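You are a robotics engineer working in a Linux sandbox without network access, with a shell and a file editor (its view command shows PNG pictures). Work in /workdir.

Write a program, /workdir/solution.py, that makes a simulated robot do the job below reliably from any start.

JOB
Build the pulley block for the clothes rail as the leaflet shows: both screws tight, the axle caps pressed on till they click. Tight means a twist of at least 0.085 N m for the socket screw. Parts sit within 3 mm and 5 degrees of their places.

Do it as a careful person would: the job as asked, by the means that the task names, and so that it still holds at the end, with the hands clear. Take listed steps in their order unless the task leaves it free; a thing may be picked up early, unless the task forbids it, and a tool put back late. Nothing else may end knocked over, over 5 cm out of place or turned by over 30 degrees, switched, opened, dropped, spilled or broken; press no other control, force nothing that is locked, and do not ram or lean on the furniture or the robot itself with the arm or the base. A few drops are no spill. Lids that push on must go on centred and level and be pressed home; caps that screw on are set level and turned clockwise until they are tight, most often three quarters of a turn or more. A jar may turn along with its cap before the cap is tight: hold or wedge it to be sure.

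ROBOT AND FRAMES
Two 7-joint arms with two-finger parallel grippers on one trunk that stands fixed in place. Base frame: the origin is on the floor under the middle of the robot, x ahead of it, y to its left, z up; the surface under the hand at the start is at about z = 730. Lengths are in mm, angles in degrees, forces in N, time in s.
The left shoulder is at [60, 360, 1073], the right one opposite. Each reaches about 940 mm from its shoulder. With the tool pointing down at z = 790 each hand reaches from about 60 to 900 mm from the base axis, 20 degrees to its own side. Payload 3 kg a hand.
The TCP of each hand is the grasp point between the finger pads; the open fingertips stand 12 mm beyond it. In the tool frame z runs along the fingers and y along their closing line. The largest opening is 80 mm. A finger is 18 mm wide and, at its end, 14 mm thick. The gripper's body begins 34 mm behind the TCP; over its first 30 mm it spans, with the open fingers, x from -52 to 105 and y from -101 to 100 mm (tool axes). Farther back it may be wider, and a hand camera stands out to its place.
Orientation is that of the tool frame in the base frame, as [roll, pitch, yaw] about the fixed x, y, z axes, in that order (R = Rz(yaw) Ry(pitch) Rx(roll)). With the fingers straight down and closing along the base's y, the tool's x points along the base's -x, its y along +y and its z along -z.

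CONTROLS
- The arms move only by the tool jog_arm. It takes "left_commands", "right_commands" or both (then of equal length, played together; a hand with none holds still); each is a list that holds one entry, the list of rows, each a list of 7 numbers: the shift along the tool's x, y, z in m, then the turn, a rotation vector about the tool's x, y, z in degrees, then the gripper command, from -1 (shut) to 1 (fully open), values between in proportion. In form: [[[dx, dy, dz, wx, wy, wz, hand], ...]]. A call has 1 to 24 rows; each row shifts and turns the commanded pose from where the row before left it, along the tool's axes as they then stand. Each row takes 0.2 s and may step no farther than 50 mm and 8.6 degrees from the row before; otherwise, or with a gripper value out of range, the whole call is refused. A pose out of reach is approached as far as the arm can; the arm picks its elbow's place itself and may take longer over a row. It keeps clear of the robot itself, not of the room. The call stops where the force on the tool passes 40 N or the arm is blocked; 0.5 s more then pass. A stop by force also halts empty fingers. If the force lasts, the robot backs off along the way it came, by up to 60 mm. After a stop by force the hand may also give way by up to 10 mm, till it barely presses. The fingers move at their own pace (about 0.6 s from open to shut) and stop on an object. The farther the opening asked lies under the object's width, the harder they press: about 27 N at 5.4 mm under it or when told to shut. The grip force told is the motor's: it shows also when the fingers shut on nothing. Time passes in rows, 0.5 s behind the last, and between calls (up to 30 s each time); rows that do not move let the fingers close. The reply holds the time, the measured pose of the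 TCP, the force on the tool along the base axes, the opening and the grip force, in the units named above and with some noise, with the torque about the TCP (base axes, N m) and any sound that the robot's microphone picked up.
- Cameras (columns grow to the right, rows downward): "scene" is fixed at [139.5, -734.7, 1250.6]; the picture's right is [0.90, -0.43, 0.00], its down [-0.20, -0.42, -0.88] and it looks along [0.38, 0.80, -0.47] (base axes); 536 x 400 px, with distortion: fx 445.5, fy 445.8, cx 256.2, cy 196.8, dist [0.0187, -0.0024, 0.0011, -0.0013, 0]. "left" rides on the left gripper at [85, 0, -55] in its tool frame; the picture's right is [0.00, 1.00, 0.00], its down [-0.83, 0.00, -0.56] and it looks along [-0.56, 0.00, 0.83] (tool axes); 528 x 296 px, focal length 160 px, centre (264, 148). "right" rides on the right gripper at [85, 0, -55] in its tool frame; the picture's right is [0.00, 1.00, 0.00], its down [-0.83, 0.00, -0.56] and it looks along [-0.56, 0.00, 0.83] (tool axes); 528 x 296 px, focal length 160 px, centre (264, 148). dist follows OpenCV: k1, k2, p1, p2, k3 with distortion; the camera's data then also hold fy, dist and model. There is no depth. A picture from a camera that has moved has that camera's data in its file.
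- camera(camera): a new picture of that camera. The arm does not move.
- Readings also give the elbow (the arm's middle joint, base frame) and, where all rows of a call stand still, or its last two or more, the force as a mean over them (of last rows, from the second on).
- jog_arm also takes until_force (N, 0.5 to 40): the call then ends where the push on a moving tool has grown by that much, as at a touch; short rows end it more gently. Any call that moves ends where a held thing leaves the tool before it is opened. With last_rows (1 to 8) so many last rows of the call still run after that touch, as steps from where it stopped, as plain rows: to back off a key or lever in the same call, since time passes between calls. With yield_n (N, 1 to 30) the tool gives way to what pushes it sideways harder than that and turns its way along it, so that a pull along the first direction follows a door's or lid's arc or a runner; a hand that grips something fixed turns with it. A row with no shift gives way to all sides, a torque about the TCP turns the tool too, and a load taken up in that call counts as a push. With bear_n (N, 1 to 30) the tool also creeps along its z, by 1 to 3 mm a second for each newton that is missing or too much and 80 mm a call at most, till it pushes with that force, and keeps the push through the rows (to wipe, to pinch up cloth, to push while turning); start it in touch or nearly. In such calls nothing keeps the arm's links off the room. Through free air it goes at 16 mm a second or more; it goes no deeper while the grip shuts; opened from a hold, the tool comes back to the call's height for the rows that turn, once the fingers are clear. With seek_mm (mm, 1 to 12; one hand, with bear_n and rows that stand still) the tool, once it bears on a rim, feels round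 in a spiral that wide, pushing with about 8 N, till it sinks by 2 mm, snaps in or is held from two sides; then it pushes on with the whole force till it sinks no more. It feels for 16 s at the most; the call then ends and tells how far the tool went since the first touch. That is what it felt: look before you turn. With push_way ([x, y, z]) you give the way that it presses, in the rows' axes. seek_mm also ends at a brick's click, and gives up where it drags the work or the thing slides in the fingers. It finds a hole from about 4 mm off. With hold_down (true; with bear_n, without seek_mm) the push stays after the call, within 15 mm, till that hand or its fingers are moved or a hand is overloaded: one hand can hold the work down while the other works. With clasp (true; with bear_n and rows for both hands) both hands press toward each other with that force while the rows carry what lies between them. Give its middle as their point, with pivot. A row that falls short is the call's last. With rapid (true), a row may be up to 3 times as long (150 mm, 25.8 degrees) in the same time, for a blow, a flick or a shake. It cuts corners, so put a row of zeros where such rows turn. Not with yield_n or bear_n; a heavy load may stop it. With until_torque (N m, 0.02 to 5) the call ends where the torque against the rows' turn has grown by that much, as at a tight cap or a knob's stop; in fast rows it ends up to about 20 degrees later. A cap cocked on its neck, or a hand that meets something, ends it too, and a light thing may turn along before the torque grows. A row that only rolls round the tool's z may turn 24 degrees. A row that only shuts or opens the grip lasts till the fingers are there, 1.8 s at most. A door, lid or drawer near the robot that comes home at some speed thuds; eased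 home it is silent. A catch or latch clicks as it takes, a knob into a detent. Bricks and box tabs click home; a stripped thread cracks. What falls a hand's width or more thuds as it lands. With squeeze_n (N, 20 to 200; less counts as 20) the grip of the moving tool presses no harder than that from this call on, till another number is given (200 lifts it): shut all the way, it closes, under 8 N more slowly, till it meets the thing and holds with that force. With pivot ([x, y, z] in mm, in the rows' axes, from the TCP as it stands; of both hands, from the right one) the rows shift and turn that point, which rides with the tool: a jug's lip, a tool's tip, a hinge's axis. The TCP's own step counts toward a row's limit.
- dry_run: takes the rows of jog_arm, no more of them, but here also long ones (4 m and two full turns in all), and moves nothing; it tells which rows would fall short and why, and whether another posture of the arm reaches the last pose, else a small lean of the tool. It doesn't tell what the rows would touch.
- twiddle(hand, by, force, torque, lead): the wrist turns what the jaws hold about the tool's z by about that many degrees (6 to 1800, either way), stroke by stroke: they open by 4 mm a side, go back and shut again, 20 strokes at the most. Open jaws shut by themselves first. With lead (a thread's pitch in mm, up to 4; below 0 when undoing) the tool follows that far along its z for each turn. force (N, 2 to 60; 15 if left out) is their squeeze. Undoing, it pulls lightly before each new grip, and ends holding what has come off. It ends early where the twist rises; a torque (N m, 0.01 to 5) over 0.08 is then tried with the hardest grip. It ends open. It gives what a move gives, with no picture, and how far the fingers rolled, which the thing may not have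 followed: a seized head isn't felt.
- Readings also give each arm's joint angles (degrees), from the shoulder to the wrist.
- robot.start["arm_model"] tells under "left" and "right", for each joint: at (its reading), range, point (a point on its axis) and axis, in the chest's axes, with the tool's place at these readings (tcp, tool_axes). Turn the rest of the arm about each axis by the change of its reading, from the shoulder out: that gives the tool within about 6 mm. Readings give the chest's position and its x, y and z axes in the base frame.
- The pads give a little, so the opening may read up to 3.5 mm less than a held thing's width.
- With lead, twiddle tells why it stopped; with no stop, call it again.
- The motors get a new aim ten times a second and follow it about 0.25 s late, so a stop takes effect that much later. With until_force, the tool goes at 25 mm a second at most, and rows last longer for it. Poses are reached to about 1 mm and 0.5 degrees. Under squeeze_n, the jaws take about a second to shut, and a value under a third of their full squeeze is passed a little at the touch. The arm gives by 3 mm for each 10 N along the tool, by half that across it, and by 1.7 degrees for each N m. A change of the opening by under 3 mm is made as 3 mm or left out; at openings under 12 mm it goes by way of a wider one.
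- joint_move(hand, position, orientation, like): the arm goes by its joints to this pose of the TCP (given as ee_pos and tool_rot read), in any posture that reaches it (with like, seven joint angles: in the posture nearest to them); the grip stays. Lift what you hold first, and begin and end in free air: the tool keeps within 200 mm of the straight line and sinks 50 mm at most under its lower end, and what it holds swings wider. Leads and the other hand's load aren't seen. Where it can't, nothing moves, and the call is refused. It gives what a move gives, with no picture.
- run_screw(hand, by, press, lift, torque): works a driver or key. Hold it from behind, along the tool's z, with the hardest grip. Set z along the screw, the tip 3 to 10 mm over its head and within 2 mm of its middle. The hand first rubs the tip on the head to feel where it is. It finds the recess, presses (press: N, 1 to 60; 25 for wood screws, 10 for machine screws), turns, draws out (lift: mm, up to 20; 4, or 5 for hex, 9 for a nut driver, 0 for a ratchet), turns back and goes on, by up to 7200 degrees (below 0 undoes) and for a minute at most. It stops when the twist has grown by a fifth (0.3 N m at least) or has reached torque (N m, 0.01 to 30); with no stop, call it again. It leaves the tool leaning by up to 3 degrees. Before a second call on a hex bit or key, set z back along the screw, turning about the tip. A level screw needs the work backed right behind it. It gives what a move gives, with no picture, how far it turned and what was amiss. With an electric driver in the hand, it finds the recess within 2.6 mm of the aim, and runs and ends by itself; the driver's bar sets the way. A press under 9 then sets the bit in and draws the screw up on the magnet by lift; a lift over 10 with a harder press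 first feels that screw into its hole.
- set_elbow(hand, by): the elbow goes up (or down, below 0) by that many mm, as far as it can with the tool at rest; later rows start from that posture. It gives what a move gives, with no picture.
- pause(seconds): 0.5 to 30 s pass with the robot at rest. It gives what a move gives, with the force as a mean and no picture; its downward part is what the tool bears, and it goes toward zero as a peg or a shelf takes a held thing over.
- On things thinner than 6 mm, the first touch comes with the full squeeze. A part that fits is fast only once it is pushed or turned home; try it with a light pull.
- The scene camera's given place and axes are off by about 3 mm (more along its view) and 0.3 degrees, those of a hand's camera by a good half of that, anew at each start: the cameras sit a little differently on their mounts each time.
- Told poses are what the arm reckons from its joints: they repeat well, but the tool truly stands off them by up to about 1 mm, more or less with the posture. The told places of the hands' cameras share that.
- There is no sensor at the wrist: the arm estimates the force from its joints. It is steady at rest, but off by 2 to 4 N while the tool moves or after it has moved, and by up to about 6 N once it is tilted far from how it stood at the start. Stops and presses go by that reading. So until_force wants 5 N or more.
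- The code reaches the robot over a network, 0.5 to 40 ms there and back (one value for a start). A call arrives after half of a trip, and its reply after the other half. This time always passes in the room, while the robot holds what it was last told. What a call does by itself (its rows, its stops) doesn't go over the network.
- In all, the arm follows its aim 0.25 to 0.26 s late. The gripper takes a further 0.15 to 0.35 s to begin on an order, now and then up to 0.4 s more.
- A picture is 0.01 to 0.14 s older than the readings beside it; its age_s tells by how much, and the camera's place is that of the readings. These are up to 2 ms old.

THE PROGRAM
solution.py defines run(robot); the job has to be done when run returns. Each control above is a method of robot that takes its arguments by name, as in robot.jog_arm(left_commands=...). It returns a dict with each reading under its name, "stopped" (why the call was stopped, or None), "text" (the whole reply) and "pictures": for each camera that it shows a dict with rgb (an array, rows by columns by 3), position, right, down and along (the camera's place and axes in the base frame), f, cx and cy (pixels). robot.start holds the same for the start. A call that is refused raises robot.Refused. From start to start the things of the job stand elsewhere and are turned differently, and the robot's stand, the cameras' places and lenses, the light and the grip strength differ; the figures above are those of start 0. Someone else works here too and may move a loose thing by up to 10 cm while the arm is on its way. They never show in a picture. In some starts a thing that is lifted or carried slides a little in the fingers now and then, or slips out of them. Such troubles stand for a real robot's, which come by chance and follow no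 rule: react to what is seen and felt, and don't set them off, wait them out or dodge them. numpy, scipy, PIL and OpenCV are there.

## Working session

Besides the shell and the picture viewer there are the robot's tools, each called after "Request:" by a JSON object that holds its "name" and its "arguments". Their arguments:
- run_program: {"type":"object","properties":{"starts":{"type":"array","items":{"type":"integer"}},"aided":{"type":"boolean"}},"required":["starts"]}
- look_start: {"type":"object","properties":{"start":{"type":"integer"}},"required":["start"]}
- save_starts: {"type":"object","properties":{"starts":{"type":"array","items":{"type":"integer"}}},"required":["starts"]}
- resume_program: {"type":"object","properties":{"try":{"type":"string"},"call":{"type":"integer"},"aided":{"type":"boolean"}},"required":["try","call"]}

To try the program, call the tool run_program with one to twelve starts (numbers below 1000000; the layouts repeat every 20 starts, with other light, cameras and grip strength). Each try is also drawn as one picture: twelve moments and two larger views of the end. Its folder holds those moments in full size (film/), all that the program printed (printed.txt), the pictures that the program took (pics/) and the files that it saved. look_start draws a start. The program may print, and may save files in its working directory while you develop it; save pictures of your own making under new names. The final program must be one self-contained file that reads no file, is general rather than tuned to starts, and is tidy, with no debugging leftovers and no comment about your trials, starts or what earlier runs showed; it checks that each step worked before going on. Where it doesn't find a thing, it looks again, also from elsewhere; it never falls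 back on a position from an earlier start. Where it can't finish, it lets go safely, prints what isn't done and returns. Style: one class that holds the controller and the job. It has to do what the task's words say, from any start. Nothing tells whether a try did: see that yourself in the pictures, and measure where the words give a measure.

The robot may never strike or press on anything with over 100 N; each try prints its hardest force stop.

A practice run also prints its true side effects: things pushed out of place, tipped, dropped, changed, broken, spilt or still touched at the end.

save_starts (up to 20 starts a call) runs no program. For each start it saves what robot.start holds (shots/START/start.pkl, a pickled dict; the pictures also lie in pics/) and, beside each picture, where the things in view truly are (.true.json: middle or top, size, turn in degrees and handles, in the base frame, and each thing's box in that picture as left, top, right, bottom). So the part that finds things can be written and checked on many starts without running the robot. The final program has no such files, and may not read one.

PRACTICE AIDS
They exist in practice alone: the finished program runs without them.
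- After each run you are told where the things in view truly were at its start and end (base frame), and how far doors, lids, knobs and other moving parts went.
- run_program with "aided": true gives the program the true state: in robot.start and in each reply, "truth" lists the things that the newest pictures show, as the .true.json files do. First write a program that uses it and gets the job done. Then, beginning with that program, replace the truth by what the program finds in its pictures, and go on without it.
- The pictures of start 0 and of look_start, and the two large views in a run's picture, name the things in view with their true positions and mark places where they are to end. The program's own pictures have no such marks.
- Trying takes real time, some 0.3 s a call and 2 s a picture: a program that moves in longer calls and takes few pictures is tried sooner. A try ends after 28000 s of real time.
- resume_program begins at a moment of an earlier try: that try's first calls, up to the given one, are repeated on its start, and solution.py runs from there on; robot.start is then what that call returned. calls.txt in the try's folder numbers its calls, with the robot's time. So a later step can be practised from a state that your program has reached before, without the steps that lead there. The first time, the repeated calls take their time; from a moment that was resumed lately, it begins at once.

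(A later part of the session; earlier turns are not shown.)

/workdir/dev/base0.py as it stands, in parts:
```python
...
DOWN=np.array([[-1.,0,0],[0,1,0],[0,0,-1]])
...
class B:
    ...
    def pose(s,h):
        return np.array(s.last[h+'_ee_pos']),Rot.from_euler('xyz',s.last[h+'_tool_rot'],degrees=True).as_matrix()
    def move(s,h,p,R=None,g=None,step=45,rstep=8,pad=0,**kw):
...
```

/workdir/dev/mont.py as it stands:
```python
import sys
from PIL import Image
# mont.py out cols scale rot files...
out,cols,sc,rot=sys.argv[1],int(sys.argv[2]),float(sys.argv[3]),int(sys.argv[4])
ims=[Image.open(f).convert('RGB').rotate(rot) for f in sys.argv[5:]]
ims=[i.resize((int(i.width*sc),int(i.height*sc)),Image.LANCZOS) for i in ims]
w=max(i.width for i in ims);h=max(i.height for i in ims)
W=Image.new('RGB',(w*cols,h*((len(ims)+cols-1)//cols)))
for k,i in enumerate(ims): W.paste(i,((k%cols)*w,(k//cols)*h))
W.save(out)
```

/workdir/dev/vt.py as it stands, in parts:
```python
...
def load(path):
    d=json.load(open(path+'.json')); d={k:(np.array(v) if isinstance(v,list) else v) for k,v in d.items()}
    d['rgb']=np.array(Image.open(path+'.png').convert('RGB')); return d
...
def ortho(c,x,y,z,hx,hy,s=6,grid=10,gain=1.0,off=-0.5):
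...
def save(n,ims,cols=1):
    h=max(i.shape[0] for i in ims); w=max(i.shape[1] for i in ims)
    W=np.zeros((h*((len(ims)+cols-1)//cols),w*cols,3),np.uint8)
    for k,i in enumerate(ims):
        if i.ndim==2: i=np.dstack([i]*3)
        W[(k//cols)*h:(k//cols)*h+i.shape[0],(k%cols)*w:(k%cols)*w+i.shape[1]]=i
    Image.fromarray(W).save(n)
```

```bash
cd /workdir; cat runs/003*/printed.txt
```

```text
move right [ 450. -330. 1000.] err [-1.  -0.5  0.2] [ 0.2 -0.1  0. ] F [0.4, 0.6, 1.4] w 80.0 None t 1.5
move left [475.  25. 850.] err [ 0.5  0.4 -0.2] [0.2 0.1 0.1] F [1.1, -0.3, -0.5] w 80.0 None t 3.3
zero [475.4, 25.1, 849.6] [-180.0, 0.0, 180.0]
zero [475.5, 25.2, 849.5] [-180.0, 0.0, 180.0]
zero [475.5, 25.2, 849.6] [-180.0, 0.0, 180.0]
move left [475.  25. 850.] err [ 0.5  0.2 -0.4] [-0.  0. -0.] F [1.3, 0.0, -0.5] w 80.0 None t 6.2
move left [475.  25. 850.] err [-0.3 -0.2  0.6] [-0.  0. -0.] F [1.6, -0.7, -0.7] w 80.0 None t 7.1
move left [475.  25. 850.] err [-0.2 -0.1 -0.5] [-0.  0. -0.] F [1.5, -0.4, -0.7] w 80.0 None t 7.8
move left [475.  25. 850.] err [0.  0.1 0. ] [-0.  0. -0.] F [1.5, -0.1, -0.5] w 80.0 None t 8.6
move left [476.  25. 850.] err [-0.2 -0.3  0. ] [-0.  0. -0.] F [1.7, -0.5, -0.3] w 80.0 None t 9.3
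move left [475.  25. 850.] err [ 0.7 -0.3  0.1] [-0.  0. -0.] F [1.7, -0.4, -0.3] w 80.0 None t 10.0
move left [477.  25. 850.] err [-0.8  0.5  0.1] [-0.  0. -0.] F [1.6, -0.5, -0.6] w 80.0 None t 10.8
move left [475.  25. 850.] err [ 0.5 -0.4  0.1] [-0.  0. -0.] F [1.4, -0.7, -0.8] w 80.0 None t 11.5
move left [480.  25. 850.] err [-0.2  0.5 -0.1] [-0.   0.1 -0. ] F [1.3, 0.1, 0.3] w 80.0 None t 12.2
move left [475.  25. 850.] err [-0.1  0.   0.3] [-0.  0. -0.] F [2.4, -0.7, 0.7] w 80.0 None t 13.0
move left [485.  25. 850.] err [0.2 0.  0.1] [-0.   0.1 -0. ] F [1.4, -2.1, -0.4] w 80.0 None t 13.7
move left [475.  25. 850.] err [ 0.3  0.1 -0.4] [-0.  0. -0.] F [3.0, -0.5, -0.9] w 80.0 None t 14.4
move left [495.  25. 850.] err [ 0.  -0.1 -0.5] [-0.   0.1 -0. ] F [3.1, 0.8, 0.3] w 80.0 None t 15.2
move left [475.  25. 850.] err [-0.7  0.2  0.8] [ 0.  -0.2 -0. ] F [2.6, -0.9, 0.1] w 80.0 None t 16.0
move left [475.  25. 820.] err [ 0.5 -0.4 -0.3] [ 0.  -0.1 -0. ] F [1.5, -1.9, -1.6] w 80.0 None t 17.9
move left [475.  25. 850.] err [0.  0.9 0.1] [ 0.  -0.1 -0. ] F [2.4, -1.1, -0.6] w 80.0 None t 20.3
move left [475.  25. 820.] err [-0.2 -0.3  0. ] [ 0.1 -0.  -0. ] F [1.2, -0.4, 0.6] w 80.0 None t 21.8
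move left [475.  25. 850.] err [-0.4  0.2 -0.2] [ 0.1 -0.  -0. ] F [1.1, -0.5, -0.9] w 80.0 None t 23.4
move left [475.  25. 820.] err [ 0.5 -0.1  0.5] [ 0.1  0.1 -0. ] F [2.1, 0.2, -0.6] w 80.0 None t 25.1
move left [520.   0. 830.] err [-0.2  0.4 -0.6] [-0.3  0.4  0. ] F [0.5, 0.2, -1.9] w 80.0 None t 26.0
[24.9, 28.2, 12.8, 119.6, -10.2, 33.3, 44.7] [280.0, -120.0]
move left [520.   0. 830.] err [ 0.2 -0.4  0.3] [-0.07 -0.35 -0.3 ] F [1.5, -1.8, 0.3] w 80.0 None t 27.8
[17.1, 29.3, 20.5, 119.4, -18.1, 33.8, 5.1] [240.0, -160.0]
move left [520.   0. 830.] err [0.  0.4 0.1] [ 0.2 -0.1  0.1] F [1.5, -1.2, -0.7] w 80.0 None t 29.6
[9.2, 31.3, 28.5, 118.7, -25.4, 35.9, -34.8] [190.0, -210.0]
move left [520.   0. 830.] err [-0.4  0.8 -0.2] [-0.    0.14  0.5 ] F [1.6, -1.0, 0.2] w 80.0 None t 33.5
[35.0, 27.5, 3.0, 119.8, -2.3, 32.9, 85.0] [330.0, -70.0]
move left [520.   0. 830.] err [ 0.7 -0.2  0.2] [-0.1  0.1  0.2] F [2.1, -0.9, -0.4] w 80.0 None t 35.4
[53.5, 28.6, -15.2, 119.3, 13.3, 33.7, 119.1] [360.0, -30.0]
move left [573.   0. 810.] err [-0.6 -1.3 -0.2] [-0.  -0.1 -0.3] F [1.0, -0.9, -0.6] w 80.0 None t 38.3
move left [600.   0. 830.] err [ 0.   0.2 -0.7] [ 0.  -0.  -0.4] F [1.1, 0.1, -0.2] w 80.0 None t 39.1
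move left [475.   0. 800.] err [-0.1 -1.1  0.9] [ 0.  -0.2  0.1] F [2.0, -0.3, -0.2] w 80.0 None t 40.4
move left [475.   0. 800.] err [ 0.6  0.6 -0.3] [-0.4  0.1  0.1] F [2.2, -1.0, 0.2] w 0.0 None t 42.0
move left [475.   0. 800.] err [-0.8  0.1 -0.3] [ 0.  -0.1  0.1] F [2.8, -0.5, -0.2] w 40.0 None t 43.5
move left [ 450.  330. 1000.] err [ 1.  -0.2  2.2] [ 0.   0.1 -0. ] F [1.0, -1.1, -0.9] w 80.0 None t 45.9
move right [520.   0. 830.] err [ 0.4 -0.  -0.2] [-0.2  0.1 -0.1] F [-1.1, 1.0, -0.4] w 80.0 None t 48.2
[28.4, 28.0, 9.5, 119.4, -8.2, 33.4, 43.7] [120.0, -280.0]
move right [520.   0. 830.] err [-0.2 -0.1  0.1] [0.21 0.21 0.1 ] F [0.1, -0.2, 0.3] w 80.0 None t 50.0
[36.8, 27.4, 1.2, 119.8, -0.6, 32.7, 83.3] [70.0, -330.0]
move right [520.   0. 830.] err [-0.6 -0.3  0.4] [ 0.1 -0.5 -0.1] F [-1.4, 0.1, -1.1] w 80.0 None t 51.8
[55.0, 28.5, -16.5, 119.9, 14.0, 32.9, 118.8] [30.0, -360.0]
move right [520.   0. 830.] err [ 0.   0.4 -0.2] [-0.21  0.21  0.1 ] F [-0.7, -0.1, -0.8] w 80.0 None t 55.7
[31.6, 27.8, 6.3, 119.4, -5.5, 33.4, -3.3] [160.0, -240.0]
move right [520.   0. 830.] err [-1.2 -0.   0.2] [ 0.  -0.   0.3] F [-1.0, 1.2, 0.5] w 80.0 None t 57.5
[22.8, 28.4, 15.0, 119.7, -13.0, 33.4, -43.3] [210.0, -190.0]
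move right [573.   0. 810.] err [ 0.5 -0.2 -0.9] [ 0.1  0.1 -0.4] F [-0.4, 0.6, 2.1] w 80.0 None t 60.5
move right [600.   0. 830.] err [-0.5  0.4  0.1] [-0.   0.2  0.3] F [-0.2, 1.4, -0.1] w 80.0 None t 61.2
move right [475.   0. 800.] err [ 0.9 -1.2  0.2] [ 0.  -0.5  0.1] F [0.6, -0.6, 0.9] w 80.0 None t 62.4
move right [475.   0. 800.] err [-0.1  0.7 -1. ] [ 0.1 -0.  -0.2] F [0.4, -0.4, -0.6] w 0.0 None t 64.0
move right [475.   0. 800.] err [-0.3  0.7  0.1] [ 0.1 -0.  -0.2] F [0.0, -0.3, -0.2] w 40.0 None t 65.5
move right [ 450. -330. 1000.] err [1.1 0.4 1.4] [0.1 0.  0.1] F [-0.1, 1.2, 0.1] w 80.0 None t 67.9
```

```bash
cd /workdir; cat dev/base0.py > solution.py; cat >> solution.py <<'EOF'
def run(robot):
    b=B(robot)
    h='left'
    b.move(h,[475,225,850],DOWN)
    f=open('log.txt','w')
    def go(rows,**kw):
        p0,R0=b.pose(h)
        b.last=robot.jog_arm(left_commands=[[[r[0]/1000,r[1]/1000,r[2]/1000,0,0,r[3] if len(r)>3 else 0,1] for r in rows]],**kw)
        p,R=b.pose(h)
        s=np.sum([list(r)+[0]*(4-len(r)) for r in rows],0)
        print(len(rows),np.round(s,2),kw,'moved',np.round(DOWN.T@(p-p0),2),np.round(Rot.from_matrix(R0.T@R).as_rotvec(degrees=True),2),b.last['clock'],file=f)
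    for i in range(6): go([[.2,0,0]])
    for i in range(6): go([[0,.5,0]])
    for i in range(6): go([[-1,0,0]])
    for i in range(4): go([[0,0,1]]*10)
    for i in range(4): go([[0,0,-10]])
    for i in range(4): go([[0,0,.4]]*20)
    for i in range(4): go([[0,0,-8],[0,0,0],[0,0,0]])
    for i in range(4): go([[0,0,0,.3]])
    for i in range(3): go([[0,0,0,2]])
    for i in range(3): go([[0,0,2]]*4,until_force=6)
    for i in range(3): go([[0,0,0]]*3,bear_n=3)
    for i in range(3): go([[0.3,0,0],[0,0,0],[0,0,0]])
    for i in range(3): go([[0.3,0,0],[0,0,0],[0,0,0]],yield_n=3)
    f.close()
EOF
```

```text
(no output)
```

Request:
{"name": "run_program", "arguments": {"starts": [0], "aided": true}}

```text
start 0: the program ran to its end; ended at 70 s after 54 calls; force stops 0; side effects: none; picture: runs/004_start0/film.png
truly, at the start (base frame, mm): upper cheek middle [573.0, 1.0, 758.0], turned -90.0 degrees; axle middle [395.0, 165.0, 769.0], turned -90.0 degrees; flanged bush middle [277.0, 128.0, 751.0], turned 54.0 degrees; large sheave middle [606.0, 285.0, 749.0], turned -171.0 degrees; axle middle [450.0, 165.0, 769.0], turned -90.0 degrees; flanged bush middle [376.0, -12.0, 751.0], turned 100.0 degrees; small sheave middle [585.0, 192.0, 749.0], turned 137.0 degrees; hanging eye middle [471.0, 339.0, 741.0], turned -49.0 degrees; spacer middle [364.0, -314.0, 741.0], turned 142.0 degrees; axle cap middle [306.0, -115.0, 748.0], turned -177.0 degrees; socket screw middle [445.0, -165.0, 769.0], turned -90.0 degrees; axle cap middle [483.0, -209.0, 748.0], turned 33.0 degrees; socket screw middle [495.0, -165.0, 769.0], turned -90.0 degrees; hex screwdriver middle [540.0, -255.0, 815.0], turned -90.0 degrees; lower cheek middle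 [475.0, 1.0, 748.0], turned -90.0 degrees; pulley board middle [445.0, 0.0, 760.0], turned -90.0 degrees
truly, at the end (base frame, mm): upper cheek middle [573.0, 1.0, 758.0], turned -90.0 degrees; axle middle [395.0, 165.0, 769.0], turned -90.0 degrees; flanged bush middle [277.0, 128.0, 751.0], turned 54.0 degrees; large sheave middle [606.0, 285.0, 749.0], turned -171.0 degrees; axle middle [450.0, 165.0, 769.0], turned -90.0 degrees; flanged bush middle [376.0, -12.0, 751.0], turned 100.0 degrees; small sheave middle [585.0, 192.0, 749.0], turned 137.0 degrees; hanging eye middle [471.0, 339.0, 741.0], turned -49.0 degrees; spacer middle [364.0, -314.0, 741.0], turned 142.0 degrees; axle cap middle [306.0, -115.0, 748.0], turned -177.0 degrees; socket screw middle [445.0, -165.0, 769.0], turned -90.0 degrees; axle cap middle [483.0, -209.0, 748.0], turned 33.0 degrees; socket screw middle [495.0, -165.0, 769.0], turned -90.0 degrees; lower cheek middle [475.0, 1.0, 748.0], turned -90.0 degrees; pulley board middle [445.0, 0.0, 760.0], turned -90.0 degrees; hex screwdriver middle [540.0, -255.0, 815.0], turned -90.0 degrees
move left [475. 225. 850.] err [-0.6 -0.4 -0.2] [-0.   0.1 -0. ] F [1.5, 0.4, 0.1] w 80.0 None t 1.2
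```

```bash
cd /workdir; cat runs/004*/log.txt
```

```text
1 [0.2 0.  0.  0. ] {} moved [-0.2 -0.1  0.1] [ 0.  -0.1  0. ] 1.9
1 [0.2 0.  0.  0. ] {} moved [0.  0.1 0.1] [0. 0. 0.] 2.6
1 [0.2 0.  0.  0. ] {} moved [ 0.   0.  -0.1] [0. 0. 0.] 3.4
1 [0.2 0.  0.  0. ] {} moved [0. 0. 0.] [0. 0. 0.] 4.1
1 [0.2 0.  0.  0. ] {} moved [0.9 0.3 0.1] [0. 0. 0.] 4.8
1 [0.2 0.  0.  0. ] {} moved [-0.3 -0.1  0. ] [0. 0. 0.] 5.6
1 [0.  0.5 0.  0. ] {} moved [0. 0. 0.] [0. 0. 0.] 6.3
1 [0.  0.5 0.  0. ] {} moved [ 0.2  0.7 -0.1] [0. 0. 0.] 7.0
1 [0.  0.5 0.  0. ] {} moved [-0.5  0.8  0.1] [0. 0. 0.] 7.8
1 [0.  0.5 0.  0. ] {} moved [0. 0. 0.] [0. 0. 0.] 8.5
1 [0.  0.5 0.  0. ] {} moved [ 0.3  0.8 -0.2] [0. 0. 0.] 9.2
1 [0.  0.5 0.  0. ] {} moved [ 0.2 -0.2  0.2] [0. 0. 0.] 10.0
1 [-1  0  0  0] {} moved [-0.4  0.9  0. ] [0. 0. 0.] 10.7
1 [-1  0  0  0] {} moved [-1.1 -0.4  0.1] [0. 0. 0.] 11.4
1 [-1  0  0  0] {} moved [-1.3  0.5 -0.1] [-0.   0.1 -0. ] 12.2
1 [-1  0  0  0] {} moved [-0.7 -0.4  0.3] [0. 0. 0.] 12.9
1 [-1  0  0  0] {} moved [-1.4  0.4 -0.2] [0. 0. 0.] 13.7
1 [-1  0  0  0] {} moved [-0.9 -0.4  0.2] [ 0.  -0.1  0. ] 14.4
10 [ 0  0 10  0] {} moved [0.2 0.2 9.4] [0. 0. 0.] 16.9
10 [ 0  0 10  0] {} moved [-0.6  0.1  9.9] [-0.   0.1 -0. ] 19.5
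10 [ 0  0 10  0] {} moved [-0.1 -0.2 10.3] [0. 0. 0.] 22.0
10 [ 0  0 10  0] {} moved [ 0.2 -0.1 10.1] [ 0.  -0.1  0. ] 24.5
1 [  0   0 -10   0] {} moved [ 0.   0.3 -9.6] [0. 0. 0.] 25.3
1 [  0   0 -10   0] {} moved [  0.2   0.2 -10.2] [-0.   0.1 -0. ] 26.0
1 [  0   0 -10   0] {} moved [  0.1  -0.2 -10.2] [ 0.  -0.1  0. ] 26.7
1 [  0   0 -10   0] {} moved [ 0.   0.1 -9.8] [0. 0. 0.] 27.5
20 [0. 0. 8. 0.] {} moved [0.2 0.1 8.3] [0. 0. 0.] 32.0
20 [0. 0. 8. 0.] {} moved [0.  0.  7.7] [0. 0. 0.] 36.5
20 [0. 0. 8. 0.] {} moved [-0.2 -0.1  7.2] [0. 0. 0.] 41.1
20 [0. 0. 8. 0.] {} moved [0.1 0.1 8.4] [0. 0. 0.] 45.6
3 [ 0  0 -8  0] {} moved [-0.4 -0.3 -8.6] [0. 0. 0.] 46.8
3 [ 0  0 -8  0] {} moved [ 0.4  0.2 -7.4] [0. 0. 0.] 47.9
3 [ 0  0 -8  0] {} moved [-0.1  0.2 -7.9] [0. 0. 0.] 49.0
3 [ 0  0 -8  0] {} moved [ 0.1 -0.1 -7.8] [0. 0. 0.] 50.2
1 [0.  0.  0.  0.3] {} moved [-0.1 -0.1  0. ] [0.  0.  0.5] 50.9
1 [0.  0.  0.  0.3] {} moved [0.  0.1 0. ] [0. 0. 0.] 51.6
1 [0.  0.  0.  0.3] {} moved [0.  0.  0.1] [-0.   0.   0.5] 52.4
1 [0.  0.  0.  0.3] {} moved [0.1 0.  0. ] [0. 0. 0.] 53.1
1 [0 0 0 2] {} moved [ 0.  -0.2  0. ] [0.  0.  2.3] 53.8
1 [0 0 0 2] {} moved [0.  0.1 0. ] [-0.  0.  2.] 54.6
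1 [0 0 0 2] {} moved [0. 0. 0.] [-0.   0.1  1.8] 55.3
4 [0 0 8 0] {'until_force': 6} moved [ 0.  -0.3  7.5] [0. 0. 0.] 56.6
4 [0 0 8 0] {'until_force': 6} moved [-0.2  0.   7.7] [-0.  -0.1 -0. ] 58.0
4 [0 0 8 0] {'until_force': 6} moved [ 0.  -0.3  8.1] [0. 0. 0.] 59.3
3 [0 0 0 0] {'bear_n': 3} moved [0.1 0.6 4.1] [0.  0.1 0. ] 60.4
3 [0 0 0 0] {'bear_n': 3} moved [0.1 0.  3.8] [0. 0. 0.] 61.6
3 [0 0 0 0] {'bear_n': 3} moved [-0.3 -0.2  3.2] [-0.  -0.1 -0. ] 62.7
3 [0.3 0.  0.  0. ] {} moved [0. 0. 0.] [0. 0. 0.] 63.8
3 [0.3 0.  0.  0. ] {} moved [0.  0.  0.1] [0. 0. 0.] 65.0
3 [0.3 0.  0.  0. ] {} moved [0.8 0.5 0.2] [0. 0. 0.] 66.1
3 [0.3 0.  0.  0. ] {'yield_n': 3} moved [0. 0. 0.] [0. 0. 0.] 67.2
3 [0.3 0.  0.  0. ] {'yield_n': 3} moved [ 0.6 -0.9 -0.1] [0. 0. 0.] 68.4
3 [0.3 0.  0.  0. ] {'yield_n': 3} moved [ 0.7  0.6 -0.1] [0. 0. 0.] 69.5
```

```bash
cd /workdir; cat > dev/base1.py <<'EOF'
import numpy as np, cv2, pickle
from scipy.spatial.transform import Rotation as Rot
DOWN=np.array([[-1.,0,0],[0,1,0],[0,0,-1]])
def Rz(a): return Rot.from_euler('z',a,degrees=True).as_matrix()
def Ry(a): return Rot.from_euler('y',a,degrees=True).as_matrix()
def Rx(a): return Rot.from_euler('x',a,degrees=True).as_matrix()
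def Y(a): return Rz(a)@DOWN
class B:
    def __init__(s,robot):
        s.r=robot; s.last=robot.start; s.g={h:(1. if s.last[h+'_finger_force']<5 else -1.) for h in ('left','right')}; s.f=open('log.txt','w',buffering=1)
        s.cmd={h:s.pose(h) for h in s.g}; s.n=0
    def log(s,*a): print(s.n,*a,file=s.f)
    def pose(s,h):
        return np.array(s.last[h+'_ee_pos']),Rot.from_euler('xyz',s.last[h+'_tool_rot'],degrees=True).as_matrix()
    def call(s,name,**kw):
        s.n+=1; r=getattr(s.r,name)(**kw)
        if 'clock' in r: s.last=r
        return r
    def extra(s):
        return ' | '.join(l for l in s.last['text'].split('\n') if not l.startswith(('left_','right_','chest','clock','left joints','right joints','truth')))
    def rep(s,h,tag,p=None,R=None):
        q,Q=s.pose(h)
        s.log(tag,h[0],q,*(('err',np.round(q-p,1),np.round(Rot.from_matrix(Q@R.T).as_rotvec(degrees=True),1)) if p is not None else (s.last[h+'_tool_rot'],)),'F',s.last[h+'_contact_force'],'w',s.last[h+'_width'],s.last[h+'_finger_force'],'t',s.last['clock'],s.extra())
    def move(s,h,p,R=None,g=None,step=45,rstep=8,pad=0,**kw):
        p0,R0=s.cmd[h]; p=np.array(p,float)
        if R is None: R=R0
        if g is not None: s.g[h]=g
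        rv=Rot.from_matrix(R0.T@R).as_rotvec(degrees=True)
        n=max(1,int(np.ceil(max(np.linalg.norm(p-p0)/step,np.linalg.norm(rv)/rstep))))
        rows=[];Rc=R0
        for i in range(n):
            rows.append(list(Rc.T@(p-p0)/n/1000)+list(rv/n)+[s.g[h]])
            Rc=Rc@Rot.from_rotvec(rv/n,degrees=True).as_matrix()
        rows+=[[0]*6+[s.g[h]]]*pad
        for i in range(0,len(rows),24):
            s.call('jog_arm',**{h+'_commands':[[[float(v) for v in r] for r in rows[i:i+24]]]},**kw)
            if s.last['stopped']: break
        s.rep(h,'move',p,R)
        q,Q=s.pose(h)
        s.cmd[h]=(q,Q) if s.last['stopped'] or np.linalg.norm(q-p)>2 else (p,R)
        return s.last['stopped']
    def still(s,h,n=1,g=None,**kw):
        if g is not None: s.g[h]=g
        s.call('jog_arm',**{h+'_commands':[[[0]*6+[float(s.g[h])]]*n]},**kw); s.rep(h,'still %s'%kw)
        if 'bear_n' in kw: s.cmd[h]=s.pose(h)
    def cam(s,h,tag=''):
        r=s.call('camera',camera=h); s.log('cam',h,tag); return r['pictures'][h]
def W(w): return w/40-1
EOF
cat dev/base1.py > solution.py; cat >> solution.py <<'EOF'
def run(robot):
    b=B(robot)
    b.move('right',[400,-430,1000],DOWN)
    def pick(h,x,y,z,yaw,w,up=40):
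        b.move(h,[x,y,835],Y(yaw),g=W(w+20))
        b.move(h,[x,y,z+35]); b.cam(h,'over')
        b.move(h,[x,y,z],step=15)
        b.still(h,g=-1); b.still(h,2)
        b.move(h,[x,y,835],step=20); b.cam(h,'held')
    def put(h,x,y,z0,z1,yaw,w,f=10):
        b.move(h,[x,y,835],Y(yaw))
        b.move(h,[x,y,z0+3],step=20); b.cam(h,'above')
        if b.move(h,[x,y,z1-2],step=3,until_force=6) and b.pose(h)[0][2]>z1+1.5:
            b.still(h,3,bear_n=f,seek_mm=4)
            b.move(h,list(b.pose(h)[0][:2])+[z1-2],step=3,until_force=6)
        b.still(h,2)
        b.still(h,g=W(w+10))
        b.move(h,[x,y,835],step=20); b.cam(h,'after')
    h='left'
    pick(h,450,165,784,0,10); put(h,475,25,792,784,0,10)
    pick(h,395,165,784,0,10); put(h,475,-25,792,784,0,10)
    pick(h,277,128,758,0,16); put(h,475,25,808,770,0,16)
    pick(h,376,-12,758,0,16); put(h,475,-25,808,770,0,16)
    pick(h,606,285,756,0,50); put(h,475,25,806,770,-90,50)
    pick(h,585,192,756,0,40); put(h,475,-25,806,770,-90,40)
    b.cam('scene')
EOF
```

```text
(no output)
```

Request:
{"name": "run_program", "arguments": {"starts": [0], "aided": true}}

```text
start 0: the program ran to its end; ended at 101 s after 98 calls; force stops 0; side effects: none; picture: runs/005_start0/film.png
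truly, at the start (base frame, mm): upper cheek middle [573.0, 1.0, 758.0], turned -90.0 degrees; axle middle [395.0, 165.0, 769.0], turned -90.0 degrees; flanged bush middle [277.0, 128.0, 751.0], turned 54.0 degrees; large sheave middle [606.0, 285.0, 749.0], turned -171.0 degrees; axle middle [450.0, 165.0, 769.0], turned -90.0 degrees; flanged bush middle [376.0, -12.0, 751.0], turned 100.0 degrees; small sheave middle [585.0, 192.0, 749.0], turned 137.0 degrees; hanging eye middle [471.0, 339.0, 741.0], turned -49.0 degrees; spacer middle [364.0, -314.0, 741.0], turned 142.0 degrees; axle cap middle [306.0, -115.0, 748.0], turned -177.0 degrees; socket screw middle [445.0, -165.0, 769.0], turned -90.0 degrees; axle cap middle [483.0, -209.0, 748.0], turned 33.0 degrees; socket screw middle [495.0, -165.0, 769.0], turned -90.0 degrees; hex screwdriver middle [540.0, -255.0, 815.0], turned -90.0 degrees; lower cheek middle [475.0, 1.0, 748.0], turned -90.0 degrees; pulley board middle [445.0, 0.0, 760.0], turned -90.0 degrees
truly, at the end (base frame, mm): upper cheek middle [573.0, 1.0, 758.0], turned -90.0 degrees; axle middle [475.0, -25.0, 769.0], turned -89.0 degrees; flanged bush middle [476.0, 25.0, 763.0], turned 54.0 degrees; large sheave middle [476.0, 25.0, 763.0], turned 99.0 degrees; axle middle [475.0, 25.0, 769.0], turned -90.0 degrees; flanged bush middle [475.0, -25.0, 763.0], turned 102.0 degrees; small sheave middle [475.0, -25.0, 763.0], turned 54.0 degrees; hanging eye middle [471.0, 339.0, 741.0], turned -49.0 degrees; spacer middle [364.0, -314.0, 741.0], turned 142.0 degrees; axle cap middle [306.0, -115.0, 748.0], turned -177.0 degrees; socket screw middle [445.0, -165.0, 769.0], turned -90.0 degrees; axle cap middle [483.0, -209.0, 748.0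], turned 33.0 degrees; socket screw middle [495.0, -165.0, 769.0], turned -90.0 degrees; lower cheek middle [475.0, 2.0, 748.0], turned -90.0 degrees; pulley board middle [445.0, 0.0, 760.0], turned -90.0 degrees; hex screwdriver middle [540.0, -255.0, 815.0], turned -90.0 degrees
```

```bash
cd /workdir; grep -v cam runs/005*/log.txt | cut -c1-330
```

```text
1 move r [ 401.  -429.8 1000.6] err [1.  0.2 0.6] [-0. -0.  0.] F [-0.9, 1.4, 0.0] w 80.0 0.0 t 2.7 
2 move l [450.1 164.7 835.2] err [ 0.1 -0.3  0.2] [ 0.1 -0.2 -0.2] F [1.2, -1.4, -1.1] w 30.4 0.0 t 4.0 
3 move l [449.8 164.9 818.3] err [-0.2 -0.1 -0.7] [ 0.1 -0.1 -0.1] F [0.5, -1.8, 0.4] w 30.4 0.0 t 4.8 
5 move l [450.  164.7 783.9] err [ 0.  -0.3 -0.1] [ 0.1 -0.1 -0.1] F [0.3, -1.6, 0.2] w 30.4 0.1 t 5.9 
6 still {} l [450.  164.7 783.8] [179.9, 0.1, 179.9] F [0.3, -1.5, 0.1] w 9.4 26.5 t 7.1 
7 still {} l [450.  164.7 783.8] [179.9, 0.1, 179.9] F [0.4, -1.5, 0.1] w 9.4 27.0 t 8.0 
8 move l [449.7 165.  835. ] err [-0.3  0.   0. ] [ 0.1 -0.  -0.2] F [2.1, -1.1, -1.3] w 9.4 27.2 t 9.2 
10 move l [474.9  24.4 834.2] err [-0.1 -0.6 -0.8] [ 0.1 -0.  -0.1] F [1.9, 0.3, -0.6] w 9.4 27.4 t 10.5 
11 move l [474.9  24.9 794.6] err [-0.1 -0.1 -0.4] [ 0.1 -0.1 -0.1] F [0.1, -1.4, 0.0] w 9.4 26.9 t 11.4 
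13 move l [475.1  24.9 784. ] err [ 0.1 -0.1  2. ] [ 0.1 -0.1 -0.1] F [0.6, -1.6, 0.8] w 9.4 26.7 t 13.2 stopped in row 5 (left hand): the force on the tool changed by as much as was asked; the commanded pose now lies on the row's line, as far along as the tool got
14 still {} l [475.1  24.9 784. ] [179.9, 0.1, 179.9] F [0.8, -1.4, 1.0] w 9.4 26.9 t 14.1 
15 still {} l [475.1  24.9 784. ] [179.9, 0.1, 179.9] F [0.6, -1.5, 0.7] w 20.4 0.0 t 15.1 
16 move l [475.3  25.  834.8] err [ 0.3  0.  -0.2] [-0.1  0.  -0. ] F [1.7, -0.3, -0.6] w 20.4 0.1 t 16.2 
18 move l [394.1 165.6 835.2] err [-0.9  0.6  0.2] [-0.1 -0.2 -0.1] F [2.3, -1.8, -1.3] w 30.4 0.1 t 17.6 
19 move l [394.6 165.1 818.7] err [-0.4  0.1 -0.3] [ 0.1 -0.1 -0.1] F [1.5, -0.3, -0.2] w 30.4 0.1 t 18.3 
21 move l [394.5 165.  783.6] err [-0.5  0.  -0.4] [-0.  -0.1 -0.1] F [1.8, -1.1, 0.1] w 30.4 0.1 t 19.5 
22 still {} l [394.5 165.  783.6] [180.0, 0.1, 179.9] F [2.0, -1.0, 0.0] w 9.4 26.6 t 20.6 
23 still {} l [394.5 165.  783.6] [180.0, 0.1, 179.9] F [2.1, -1.0, 0.0] w 9.4 26.4 t 21.5 
24 move l [394.5 164.4 834.7] err [-0.5 -0.6 -0.3] [ 0.1 -0.1 -0.1] F [0.8, -0.5, -0.7] w 9.4 26.8 t 22.8 
26 move l [475.1 -24.9 834.5] err [ 0.1  0.1 -0.5] [ 0.1  0.2 -0. ] F [1.5, 0.3, -0.2] w 9.4 26.5 t 24.4 
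27 move l [475.4 -24.4 794.3] err [ 0.4  0.6 -0.7] [ 0.1  0.2 -0. ] F [0.4, -0.7, -0.8] w 9.4 27.0 t 25.3 
29 move l [474.8 -25.4 783.2] err [-0.2 -0.4  1.2] [ 0.1  0.2 -0. ] F [1.9, -0.1, 0.4] w 9.4 26.2 t 27.1 stopped in row 5 (left hand): the force on the tool changed by as much as was asked; the commanded pose now lies on the row's line, as far along as the tool got
30 still {} l [474.8 -25.4 783.2] [179.9, -0.2, 180.0] F [1.8, -0.3, 0.6] w 9.4 26.8 t 28.1 
31 still {} l [474.8 -25.4 783.2] [179.9, -0.2, 180.0] F [1.9, -0.2, 0.4] w 20.4 0.1 t 29.0 
32 move l [475.2 -24.7 835.2] err [0.2 0.3 0.2] [-0.1 -0.   0. ] F [1.8, -0.8, -0.6] w 20.4 0.0 t 30.1 
34 move l [276.3 129.3 834.5] err [-0.7  1.3 -0.5] [-0.3 -0.1 -0. ] F [1.8, -0.7, 0.0] w 36.4 0.1 t 31.9 
35 move l [276.5 128.8 793.3] err [-0.5  0.8  0.3] [0. 0. 0.] F [2.0, -0.8, -0.2] w 36.4 0.0 t 32.7 
37 move l [276.8 127.9 757.6] err [-0.2 -0.1 -0.4] [-0.1  0.1 -0.1] F [1.0, -2.0, -1.1] w 36.4 0.0 t 33.8 
38 still {} l [277.  127.8 757.5] [-179.9, -0.1, -180.0] F [1.1, -1.9, -1.1] w 15.2 27.0 t 35.2 
39 still {} l [277.  127.8 757.5] [-179.9, -0.1, -180.0] F [1.1, -1.9, -1.2] w 15.2 27.1 t 36.1 
40 move l [277.3 128.7 834.2] err [ 0.3  0.7 -0.8] [0.  0.1 0. ] F [1.5, -0.9, -1.9] w 15.2 27.4 t 37.4 
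42 move l [475.6  26.4 834.4] err [ 0.6  1.4 -0.6] [-0.1  0.1  0. ] F [0.2, 0.6, -0.3] w 15.2 26.4 t 39.0 
43 move l [474.9  25.2 811. ] err [-0.1  0.2  0. ] [-0.1  0.  -0.1] F [1.3, 0.1, 0.2] w 15.2 27.1 t 40.0 
45 move l [475.3  25.  769.2] err [0.3 0.  1.2] [-0.1  0.1 -0.1] F [1.4, -0.9, 0.0] w 15.2 27.0 t 43.7 stopped in row 15 (left hand): the force on the tool changed by as much as was asked; the commanded pose now lies on the row's line, as far along as the tool got
46 still {} l [475.3  25.  769.2] [-179.9, -0.1, -180.0] F [1.5, -0.9, 0.2] w 15.2 26.9 t 44.7 
47 still {} l [475.3  25.  769.2] [-179.9, -0.1, 179.9] F [1.4, -0.9, 0.2] w 26.4 0.1 t 45.6 
48 move l [474.4  25.7 834.3] err [-0.6  0.7 -0.7] [0. 0. 0.] F [1.0, 0.0, -0.5] w 26.4 0.1 t 46.9 
50 move l [375.3 -10.9 834.8] err [-0.7  1.1 -0.2] [-0.2 -0.3  0.2] F [2.1, 0.8, 0.2] w 36.2 0.0 t 48.1 
51 move l [375.6 -12.3 792.9] err [-0.4 -0.3 -0.1] [-0.2 -0.1  0.1] F [0.5, 0.0, 0.2] w 36.2 0.1 t 48.8 
53 move l [375.9 -11.9 757.2] err [-0.1  0.1 -0.8] [-0.2 -0.1  0.1] F [0.5, -0.7, -0.2] w 36.2 0.0 t 50.0 
54 still {} l [376.  -11.9 757.1] [-179.8, 0.1, -179.9] F [0.6, -0.7, -0.2] w 15.2 26.6 t 51.1 
55 still {} l [376.  -11.9 757.1] [-179.8, 0.1, -179.9] F [0.5, -0.6, -0.2] w 15.2 26.9 t 52.1 
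56 move l [375.4 -11.  833.5] err [-0.6  1.  -1.5] [-0.2 -0.1  0.1] F [2.2, -0.6, -1.8] w 15.2 26.7 t 53.4 
58 move l [474.2 -24.1 834.4] err [-0.8  0.9 -0.6] [-0.2 -0.1  0.1] F [1.4, -0.3, 1.1] w 15.2 26.8 t 54.6 
59 move l [475.1 -24.6 810.2] err [ 0.1  0.4 -0.8] [-0.2 -0.1 -0. ] F [1.4, -0.2, -0.1] w 15.2 27.7 t 55.5 
61 move l [475.  -24.8 769. ] err [0.  0.2 1. ] [-0.2 -0.1  0.1] F [0.7, 0.0, 2.8] w 15.2 26.8 t 59.1 
62 still {} l [475.1 -24.8 769. ] [-179.8, 0.1, -179.9] F [0.6, 0.1, 3.2] w 15.2 26.9 t 60.0 
63 still {} l [475.1 -24.6 767. ] [-179.8, 0.1, -179.9] F [1.9, 0.1, -0.9] w 26.0 0.0 t 61.1 
64 move l [474.6 -24.5 834.2] err [-0.4  0.5 -0.8] [-0.2 -0.1  0.1] F [0.9, -2.5, -0.2] w 26.0 0.1 t 62.5 
66 move l [605.2 286.4 833.8] err [-0.8  1.4 -1.2] [-0.2 -0.1 -0.1] F [1.4, -1.5, -0.6] w 70.4 0.0 t 64.6 
67 move l [605.8 284.9 791.9] err [-0.2 -0.1  0.9] [ 0.1 -0.1  0.1] F [1.5, -0.4, -0.3] w 70.4 0.1 t 65.4 
69 move l [606.  285.4 756. ] err [0.  0.4 0. ] [ 0.1 -0.1  0.1] F [1.2, -0.7, 0.8] w 70.4 0.1 t 66.5 
70 still {} l [605.9 285.5 756. ] [-179.9, 0.2, -179.9] F [1.2, -0.7, 0.8] w 48.8 27.2 t 68.2 
71 still {} l [605.9 285.5 756. ] [-179.9, 0.2, -179.9] F [1.1, -0.6, 0.8] w 48.8 27.0 t 69.1 
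72 move l [605.3 285.1 835. ] err [-0.7  0.1  0. ] [ 0.1 -0.   0.1] F [0.7, -0.7, -1.2] w 48.8 27.1 t 70.4 
74 move l [475.7  24.5 834.1] err [ 0.7 -0.5 -0.9] [0.1 0.  0.3] F [1.1, -0.7, 0.0] w 48.8 26.5 t 73.4 
75 move l [476.   24.4 808.2] err [ 1.  -0.6 -0.8] [0.1 0.  0.4] F [0.6, -0.7, 0.3] w 48.8 26.7 t 74.3 
77 move l [476.1  24.4 770.2] err [ 1.1 -0.6  2.2] [0.1 0.  0.4] F [2.3, -0.3, 0.0] w 48.8 26.8 t 77.9 stopped in row 14 (left hand): the force on the tool changed by as much as was asked; the commanded pose now lies on the row's line, as far along as the tool got
78 still {} l [476.1  24.4 770.2] [180.0, -0.1, 90.4] F [2.2, -0.5, 0.2] w 48.8 26.4 t 78.8 
79 still {} l [476.1  24.4 770.2] [180.0, -0.1, 90.4] F [2.3, -0.4, 0.1] w 59.8 0.1 t 79.8 
80 move l [474.9  25.2 834.7] err [-0.1  0.2 -0.3] [-0.  -0.   0.1] F [1.9, -0.2, -1.2] w 59.8 0.0 t 81.1 
82 move l [584.7 192.4 835.1] err [-0.3  0.4  0.1] [-0.1  0.2  0.1] F [1.9, -2.1, -1.1] w 59.8 0.0 t 84.1 
83 move l [584.8 192.  790.8] err [-0.2  0.  -0.2] [ 0.   0.2 -0.1] F [1.2, -0.7, 0.3] w 59.8 0.1 t 85.0 
85 move l [584.9 191.5 756. ] err [-0.1 -0.5  0. ] [ 0.   0.1 -0.1] F [2.2, -0.2, -0.4] w 59.8 0.0 t 86.1 
86 still {} l [584.6 192.1 755.3] [180.0, -0.2, 179.9] F [2.1, -0.3, -0.3] w 39.2 26.8 t 87.8 
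87 still {} l [584.6 192.1 755.3] [180.0, -0.2, 179.9] F [2.2, -0.3, -0.3] w 39.2 26.8 t 88.7 
88 move l [584.8 191.6 834.9] err [-0.2 -0.4 -0.1] [ 0.  -0.  -0.1] F [0.8, 0.1, -0.7] w 39.2 26.9 t 90.0 
90 move l [475.4 -24.6 834.6] err [ 0.4  0.4 -0.4] [0.1 0.1 0.1] F [2.1, -0.1, -0.4] w 39.2 27.1 t 93.0 
91 move l [474.9 -24.3 809.1] err [-0.1  0.7  0.1] [-0.   0.1  0.2] F [1.7, -0.5, -0.6] w 39.2 27.0 t 93.9 
93 move l [475.  -24.8 769.7] err [0.  0.2 1.7] [-0.   0.1  0.2] F [1.5, 0.4, 1.8] w 38.8 26.9 t 97.3 
94 still {} l [475.  -24.8 769.7] [-179.9, 0.0, 90.2] F [1.6, 0.4, 2.1] w 38.8 26.9 t 98.2 
95 still {} l [475.2 -25.  768.3] [180.0, 0.0, 89.9] F [1.4, -0.6, -0.3] w 49.8 0.2 t 99.4 
96 move l [475.  -24.8 835.4] err [0.  0.2 0.4] [-0.  -0.  -0.1] F [1.2, 0.0, 0.0] w 49.8 0.1 t 100.7 
```

```bash
cd /workdir; ls runs/005_start0/pics | tr '\n' ' ' | sed 's/[0-9]*_[a-z]*.json//g'; python3 -c "
import sys; sys.path.insert(0,'dev')
from vt import *
P='runs/002_start0/pics/'
save('a.png',[ortho(load(P+'049_left'),471,339,752,40,40,7,gain=1.6),ortho(load(P+'049_left'),471,339,745,40,40,7,gain=1.6),ortho(load(P+'056_left'),471,339,752,40,40,7,gain=1.6),ortho(load(P+'045_right'),364,-314,752,40,40,7,gain=1.6),ortho(load(P+'040_right'),306,-115,755,40,40,7,gain=1.6),ortho(load(P+'051_left'),585,192,757,40,40,7,gain=1.6)],3)
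"; P=runs/005_start0/pics; python3 dev/mont.py b.png 3 1.25 180 $P/004_left.png $P/009_left.png $P/012_left.png $P/036_left.png $P/041_left.png $P/044_left.png $P/068_left.png $P/073_left.png $P/076_left.png $P/089_left.png $P/092_left.png $P/097_left.png
```

```text
 000_left.png  000_right.png  000_scene.png  004_left.png  010_left.png  014_left.png  019_left.png  023_left.png  029_left.png  032_left.png  038_left.png  041_left.png  047_left.png  051_left.png  057_left.png  060_left.png  066_left.png  070_left.png  076_left.png  079_left.png  085_left.png  089_left.png  095_left.png  099_left.png  105_left.png  108_left.png  114_left.png  115_scene.png Traceback (most recent call last):
  File "/workdir/dev/mont.py", line 5, in <module>
    ims=[Image.open(f).convert('RGB').rotate(rot) for f in sys.argv[5:]]
         ~~~~~~~~~~^^^
    fp = builtins.open(filename, "rb")
FileNotFoundError: [Errno 2] No such file or directory: 'runs/005_start0/pics/009_left.png'
```

View /workdir/a.png

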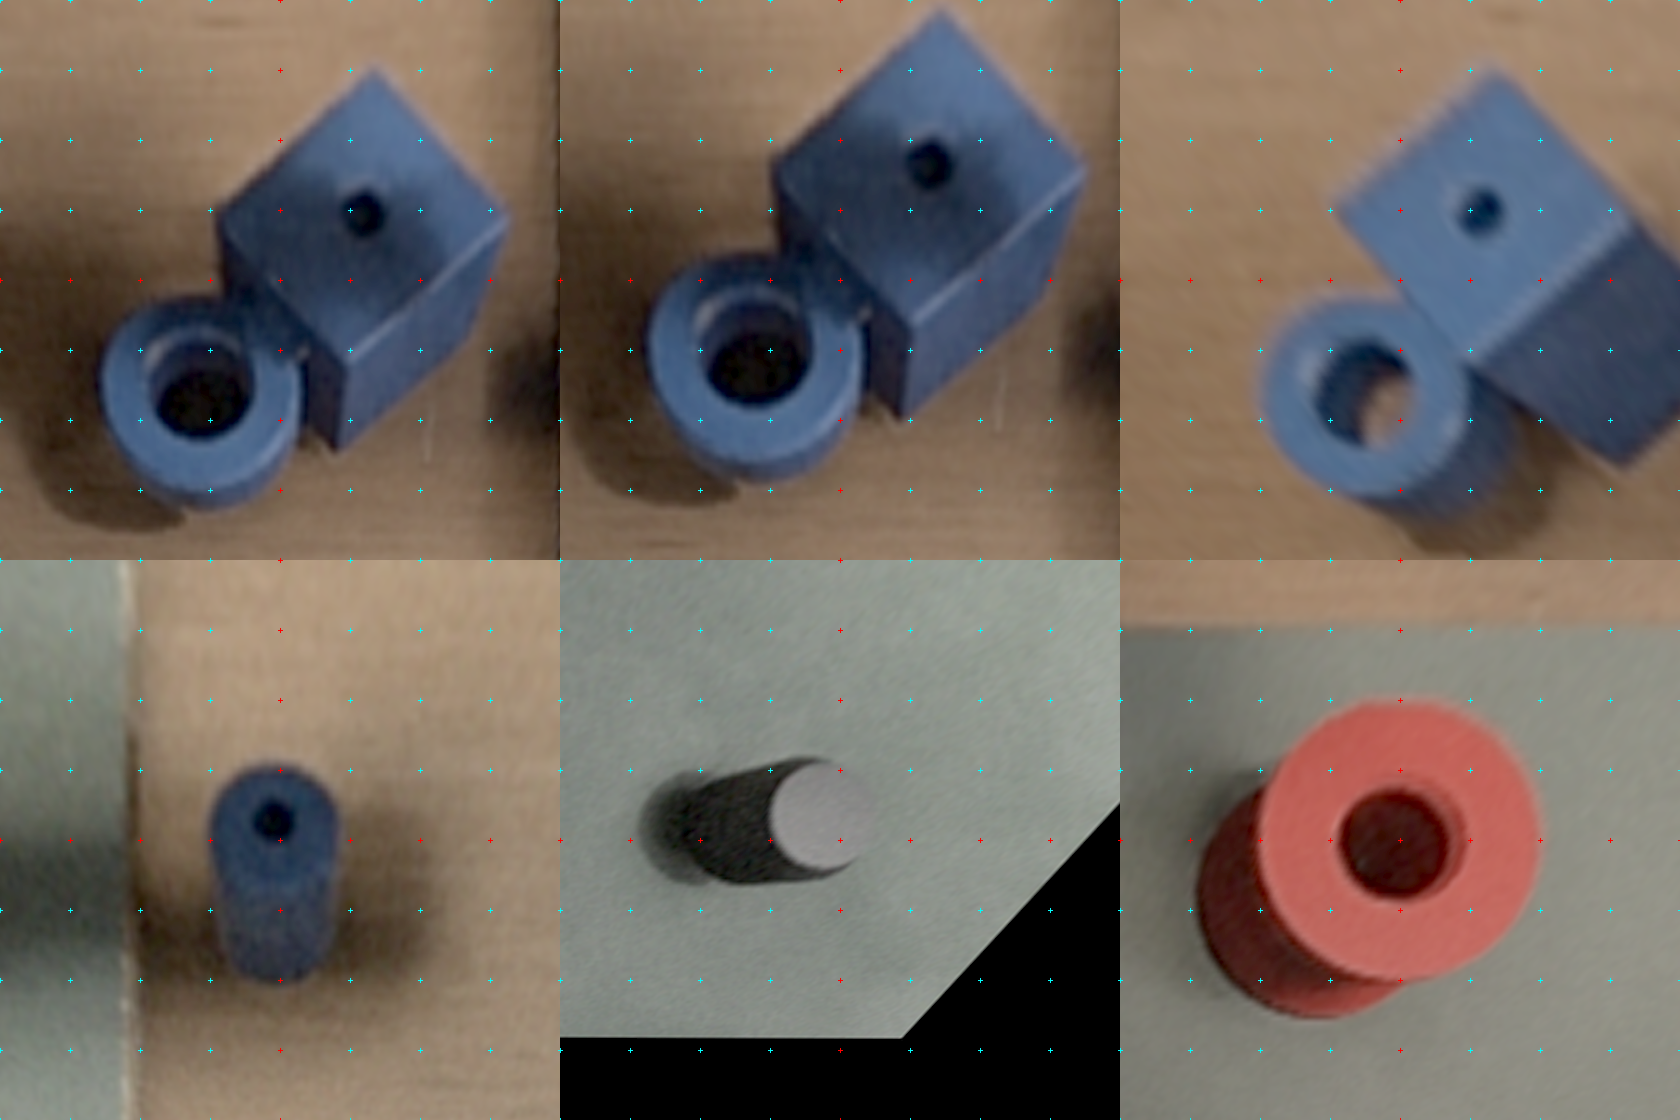

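```bash
cd /workdir; cat dev/base1.py > solution.py; cat >> solution.py <<'EOF'
def run(robot):
    b=B(robot)
    def pick(h,x,y,z,yaw,w,up=835,op=20):
        b.move(h,[x,y,up],Y(yaw),g=W(min(80,w+op)))
        b.move(h,[x,y,z+35]); b.cam(h,'over')
        b.move(h,[x,y,z],step=15)
        b.still(h,g=-1)
        b.move(h,[x,y,up],step=20); b.cam(h,'held')
    def put(h,x,y,z0,z1,yaw,w,f=10,up=835):
        b.move(h,[x,y,up],Y(yaw))
        b.move(h,[x,y,z0+3],step=20); b.cam(h,'above')
        if b.move(h,[x,y,z1-3],step=3,until_force=6) and b.pose(h)[0][2]>z1+1.5:
            b.still(h,3,bear_n=f,seek_mm=4)
            b.move(h,list(b.pose(h)[0][:2])+[z1-3],step=3,until_force=6)
        b.still(h,g=W(w+10))
        b.move(h,[x,y,up],step=20); b.cam(h,'after')
    h='left'
    a=np.radians(-49)
    pick(h,471+16.5*np.cos(a),339+16.5*np.sin(a),752,-49,30); put(h,475,71,776,772,-90,30)
    b.move(h,[400,430,1000],DOWN)
    h='right'
    pick(h,364,-314,751,90,20); put(h,475,-65,775,771,90,20)
    pick(h,573,1,761,90,52); put(h,475,1,801,781,90,52)
    b.move(h,[475,0,835],DOWN,g=1); b.cam(h)
    pick(h,445,-165,796,0,10,up=850); put(h,475,-65,834,800,0,10,up=850)
    pick(h,495,-165,796,0,10,up=850); put(h,475,71,834,800,0,10,up=850)
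    b.cam('scene')
EOF
```

```text
(no output)
```

Request:
{"name": "resume_program", "arguments": {"try": "005_start0", "call": 98, "aided": true}}

```text
start 0: the program ran to its end; ended at 176 s after 74 calls; force stops 0; side effects: none; picture: runs/006_start0/film.png
truly, at the start (base frame, mm): upper cheek middle [573.0, 1.0, 758.0], turned -90.0 degrees; axle middle [395.0, 165.0, 769.0], turned -90.0 degrees; flanged bush middle [277.0, 128.0, 751.0], turned 54.0 degrees; large sheave middle [606.0, 285.0, 749.0], turned -171.0 degrees; axle middle [450.0, 165.0, 769.0], turned -90.0 degrees; flanged bush middle [376.0, -12.0, 751.0], turned 100.0 degrees; small sheave middle [585.0, 192.0, 749.0], turned 137.0 degrees; hanging eye middle [471.0, 339.0, 741.0], turned -49.0 degrees; spacer middle [364.0, -314.0, 741.0], turned 142.0 degrees; axle cap middle [306.0, -115.0, 748.0], turned -177.0 degrees; socket screw middle [445.0, -165.0, 769.0], turned -90.0 degrees; axle cap middle [483.0, -209.0, 748.0], turned 33.0 degrees; socket screw middle [495.0, -165.0, 769.0], turned -90.0 degrees; hex screwdriver middle [540.0, -255.0, 815.0], turned -90.0 degrees; lower cheek middle [475.0, 1.0, 748.0], turned -90.0 degrees; pulley board middle [445.0, 0.0, 760.0], turned -90.0 degrees
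truly, at the end (base frame, mm): upper cheek middle [475.0, 2.0, 778.0], turned -90.0 degrees; axle middle [476.0, -25.0, 769.0], turned -93.0 degrees; flanged bush middle [476.0, 25.0, 763.0], turned 55.0 degrees; large sheave middle [476.0, 25.0, 763.0], turned 100.0 degrees; axle middle [476.0, 25.0, 769.0], turned -94.0 degrees; flanged bush middle [476.0, -25.0, 763.0], turned 91.0 degrees; small sheave middle [476.0, -25.0, 763.0], turned 46.0 degrees; hanging eye middle [475.0, 87.0, 761.0], turned -90.0 degrees; spacer middle [476.0, -66.0, 761.0], turned 135.0 degrees; axle cap middle [306.0, -115.0, 748.0], turned -177.0 degrees; socket screw middle [476.0, -65.0, 772.0], turned -90.0 degrees; axle cap middle [483.0, -209.0, 748.0], turned 33.0 degrees; socket screw middle [476.0, 71.0, 772.0], turned -90.0 degrees; lower cheek middle [476.0, 2.0, 748.0], turned -90.0 degrees; pulley board middle [445.0, 0.0, 760.0], turned -90.0 degrees; pulley leaflet middle [768.0, -39.0, 863.0], turned -86.0 degrees
```

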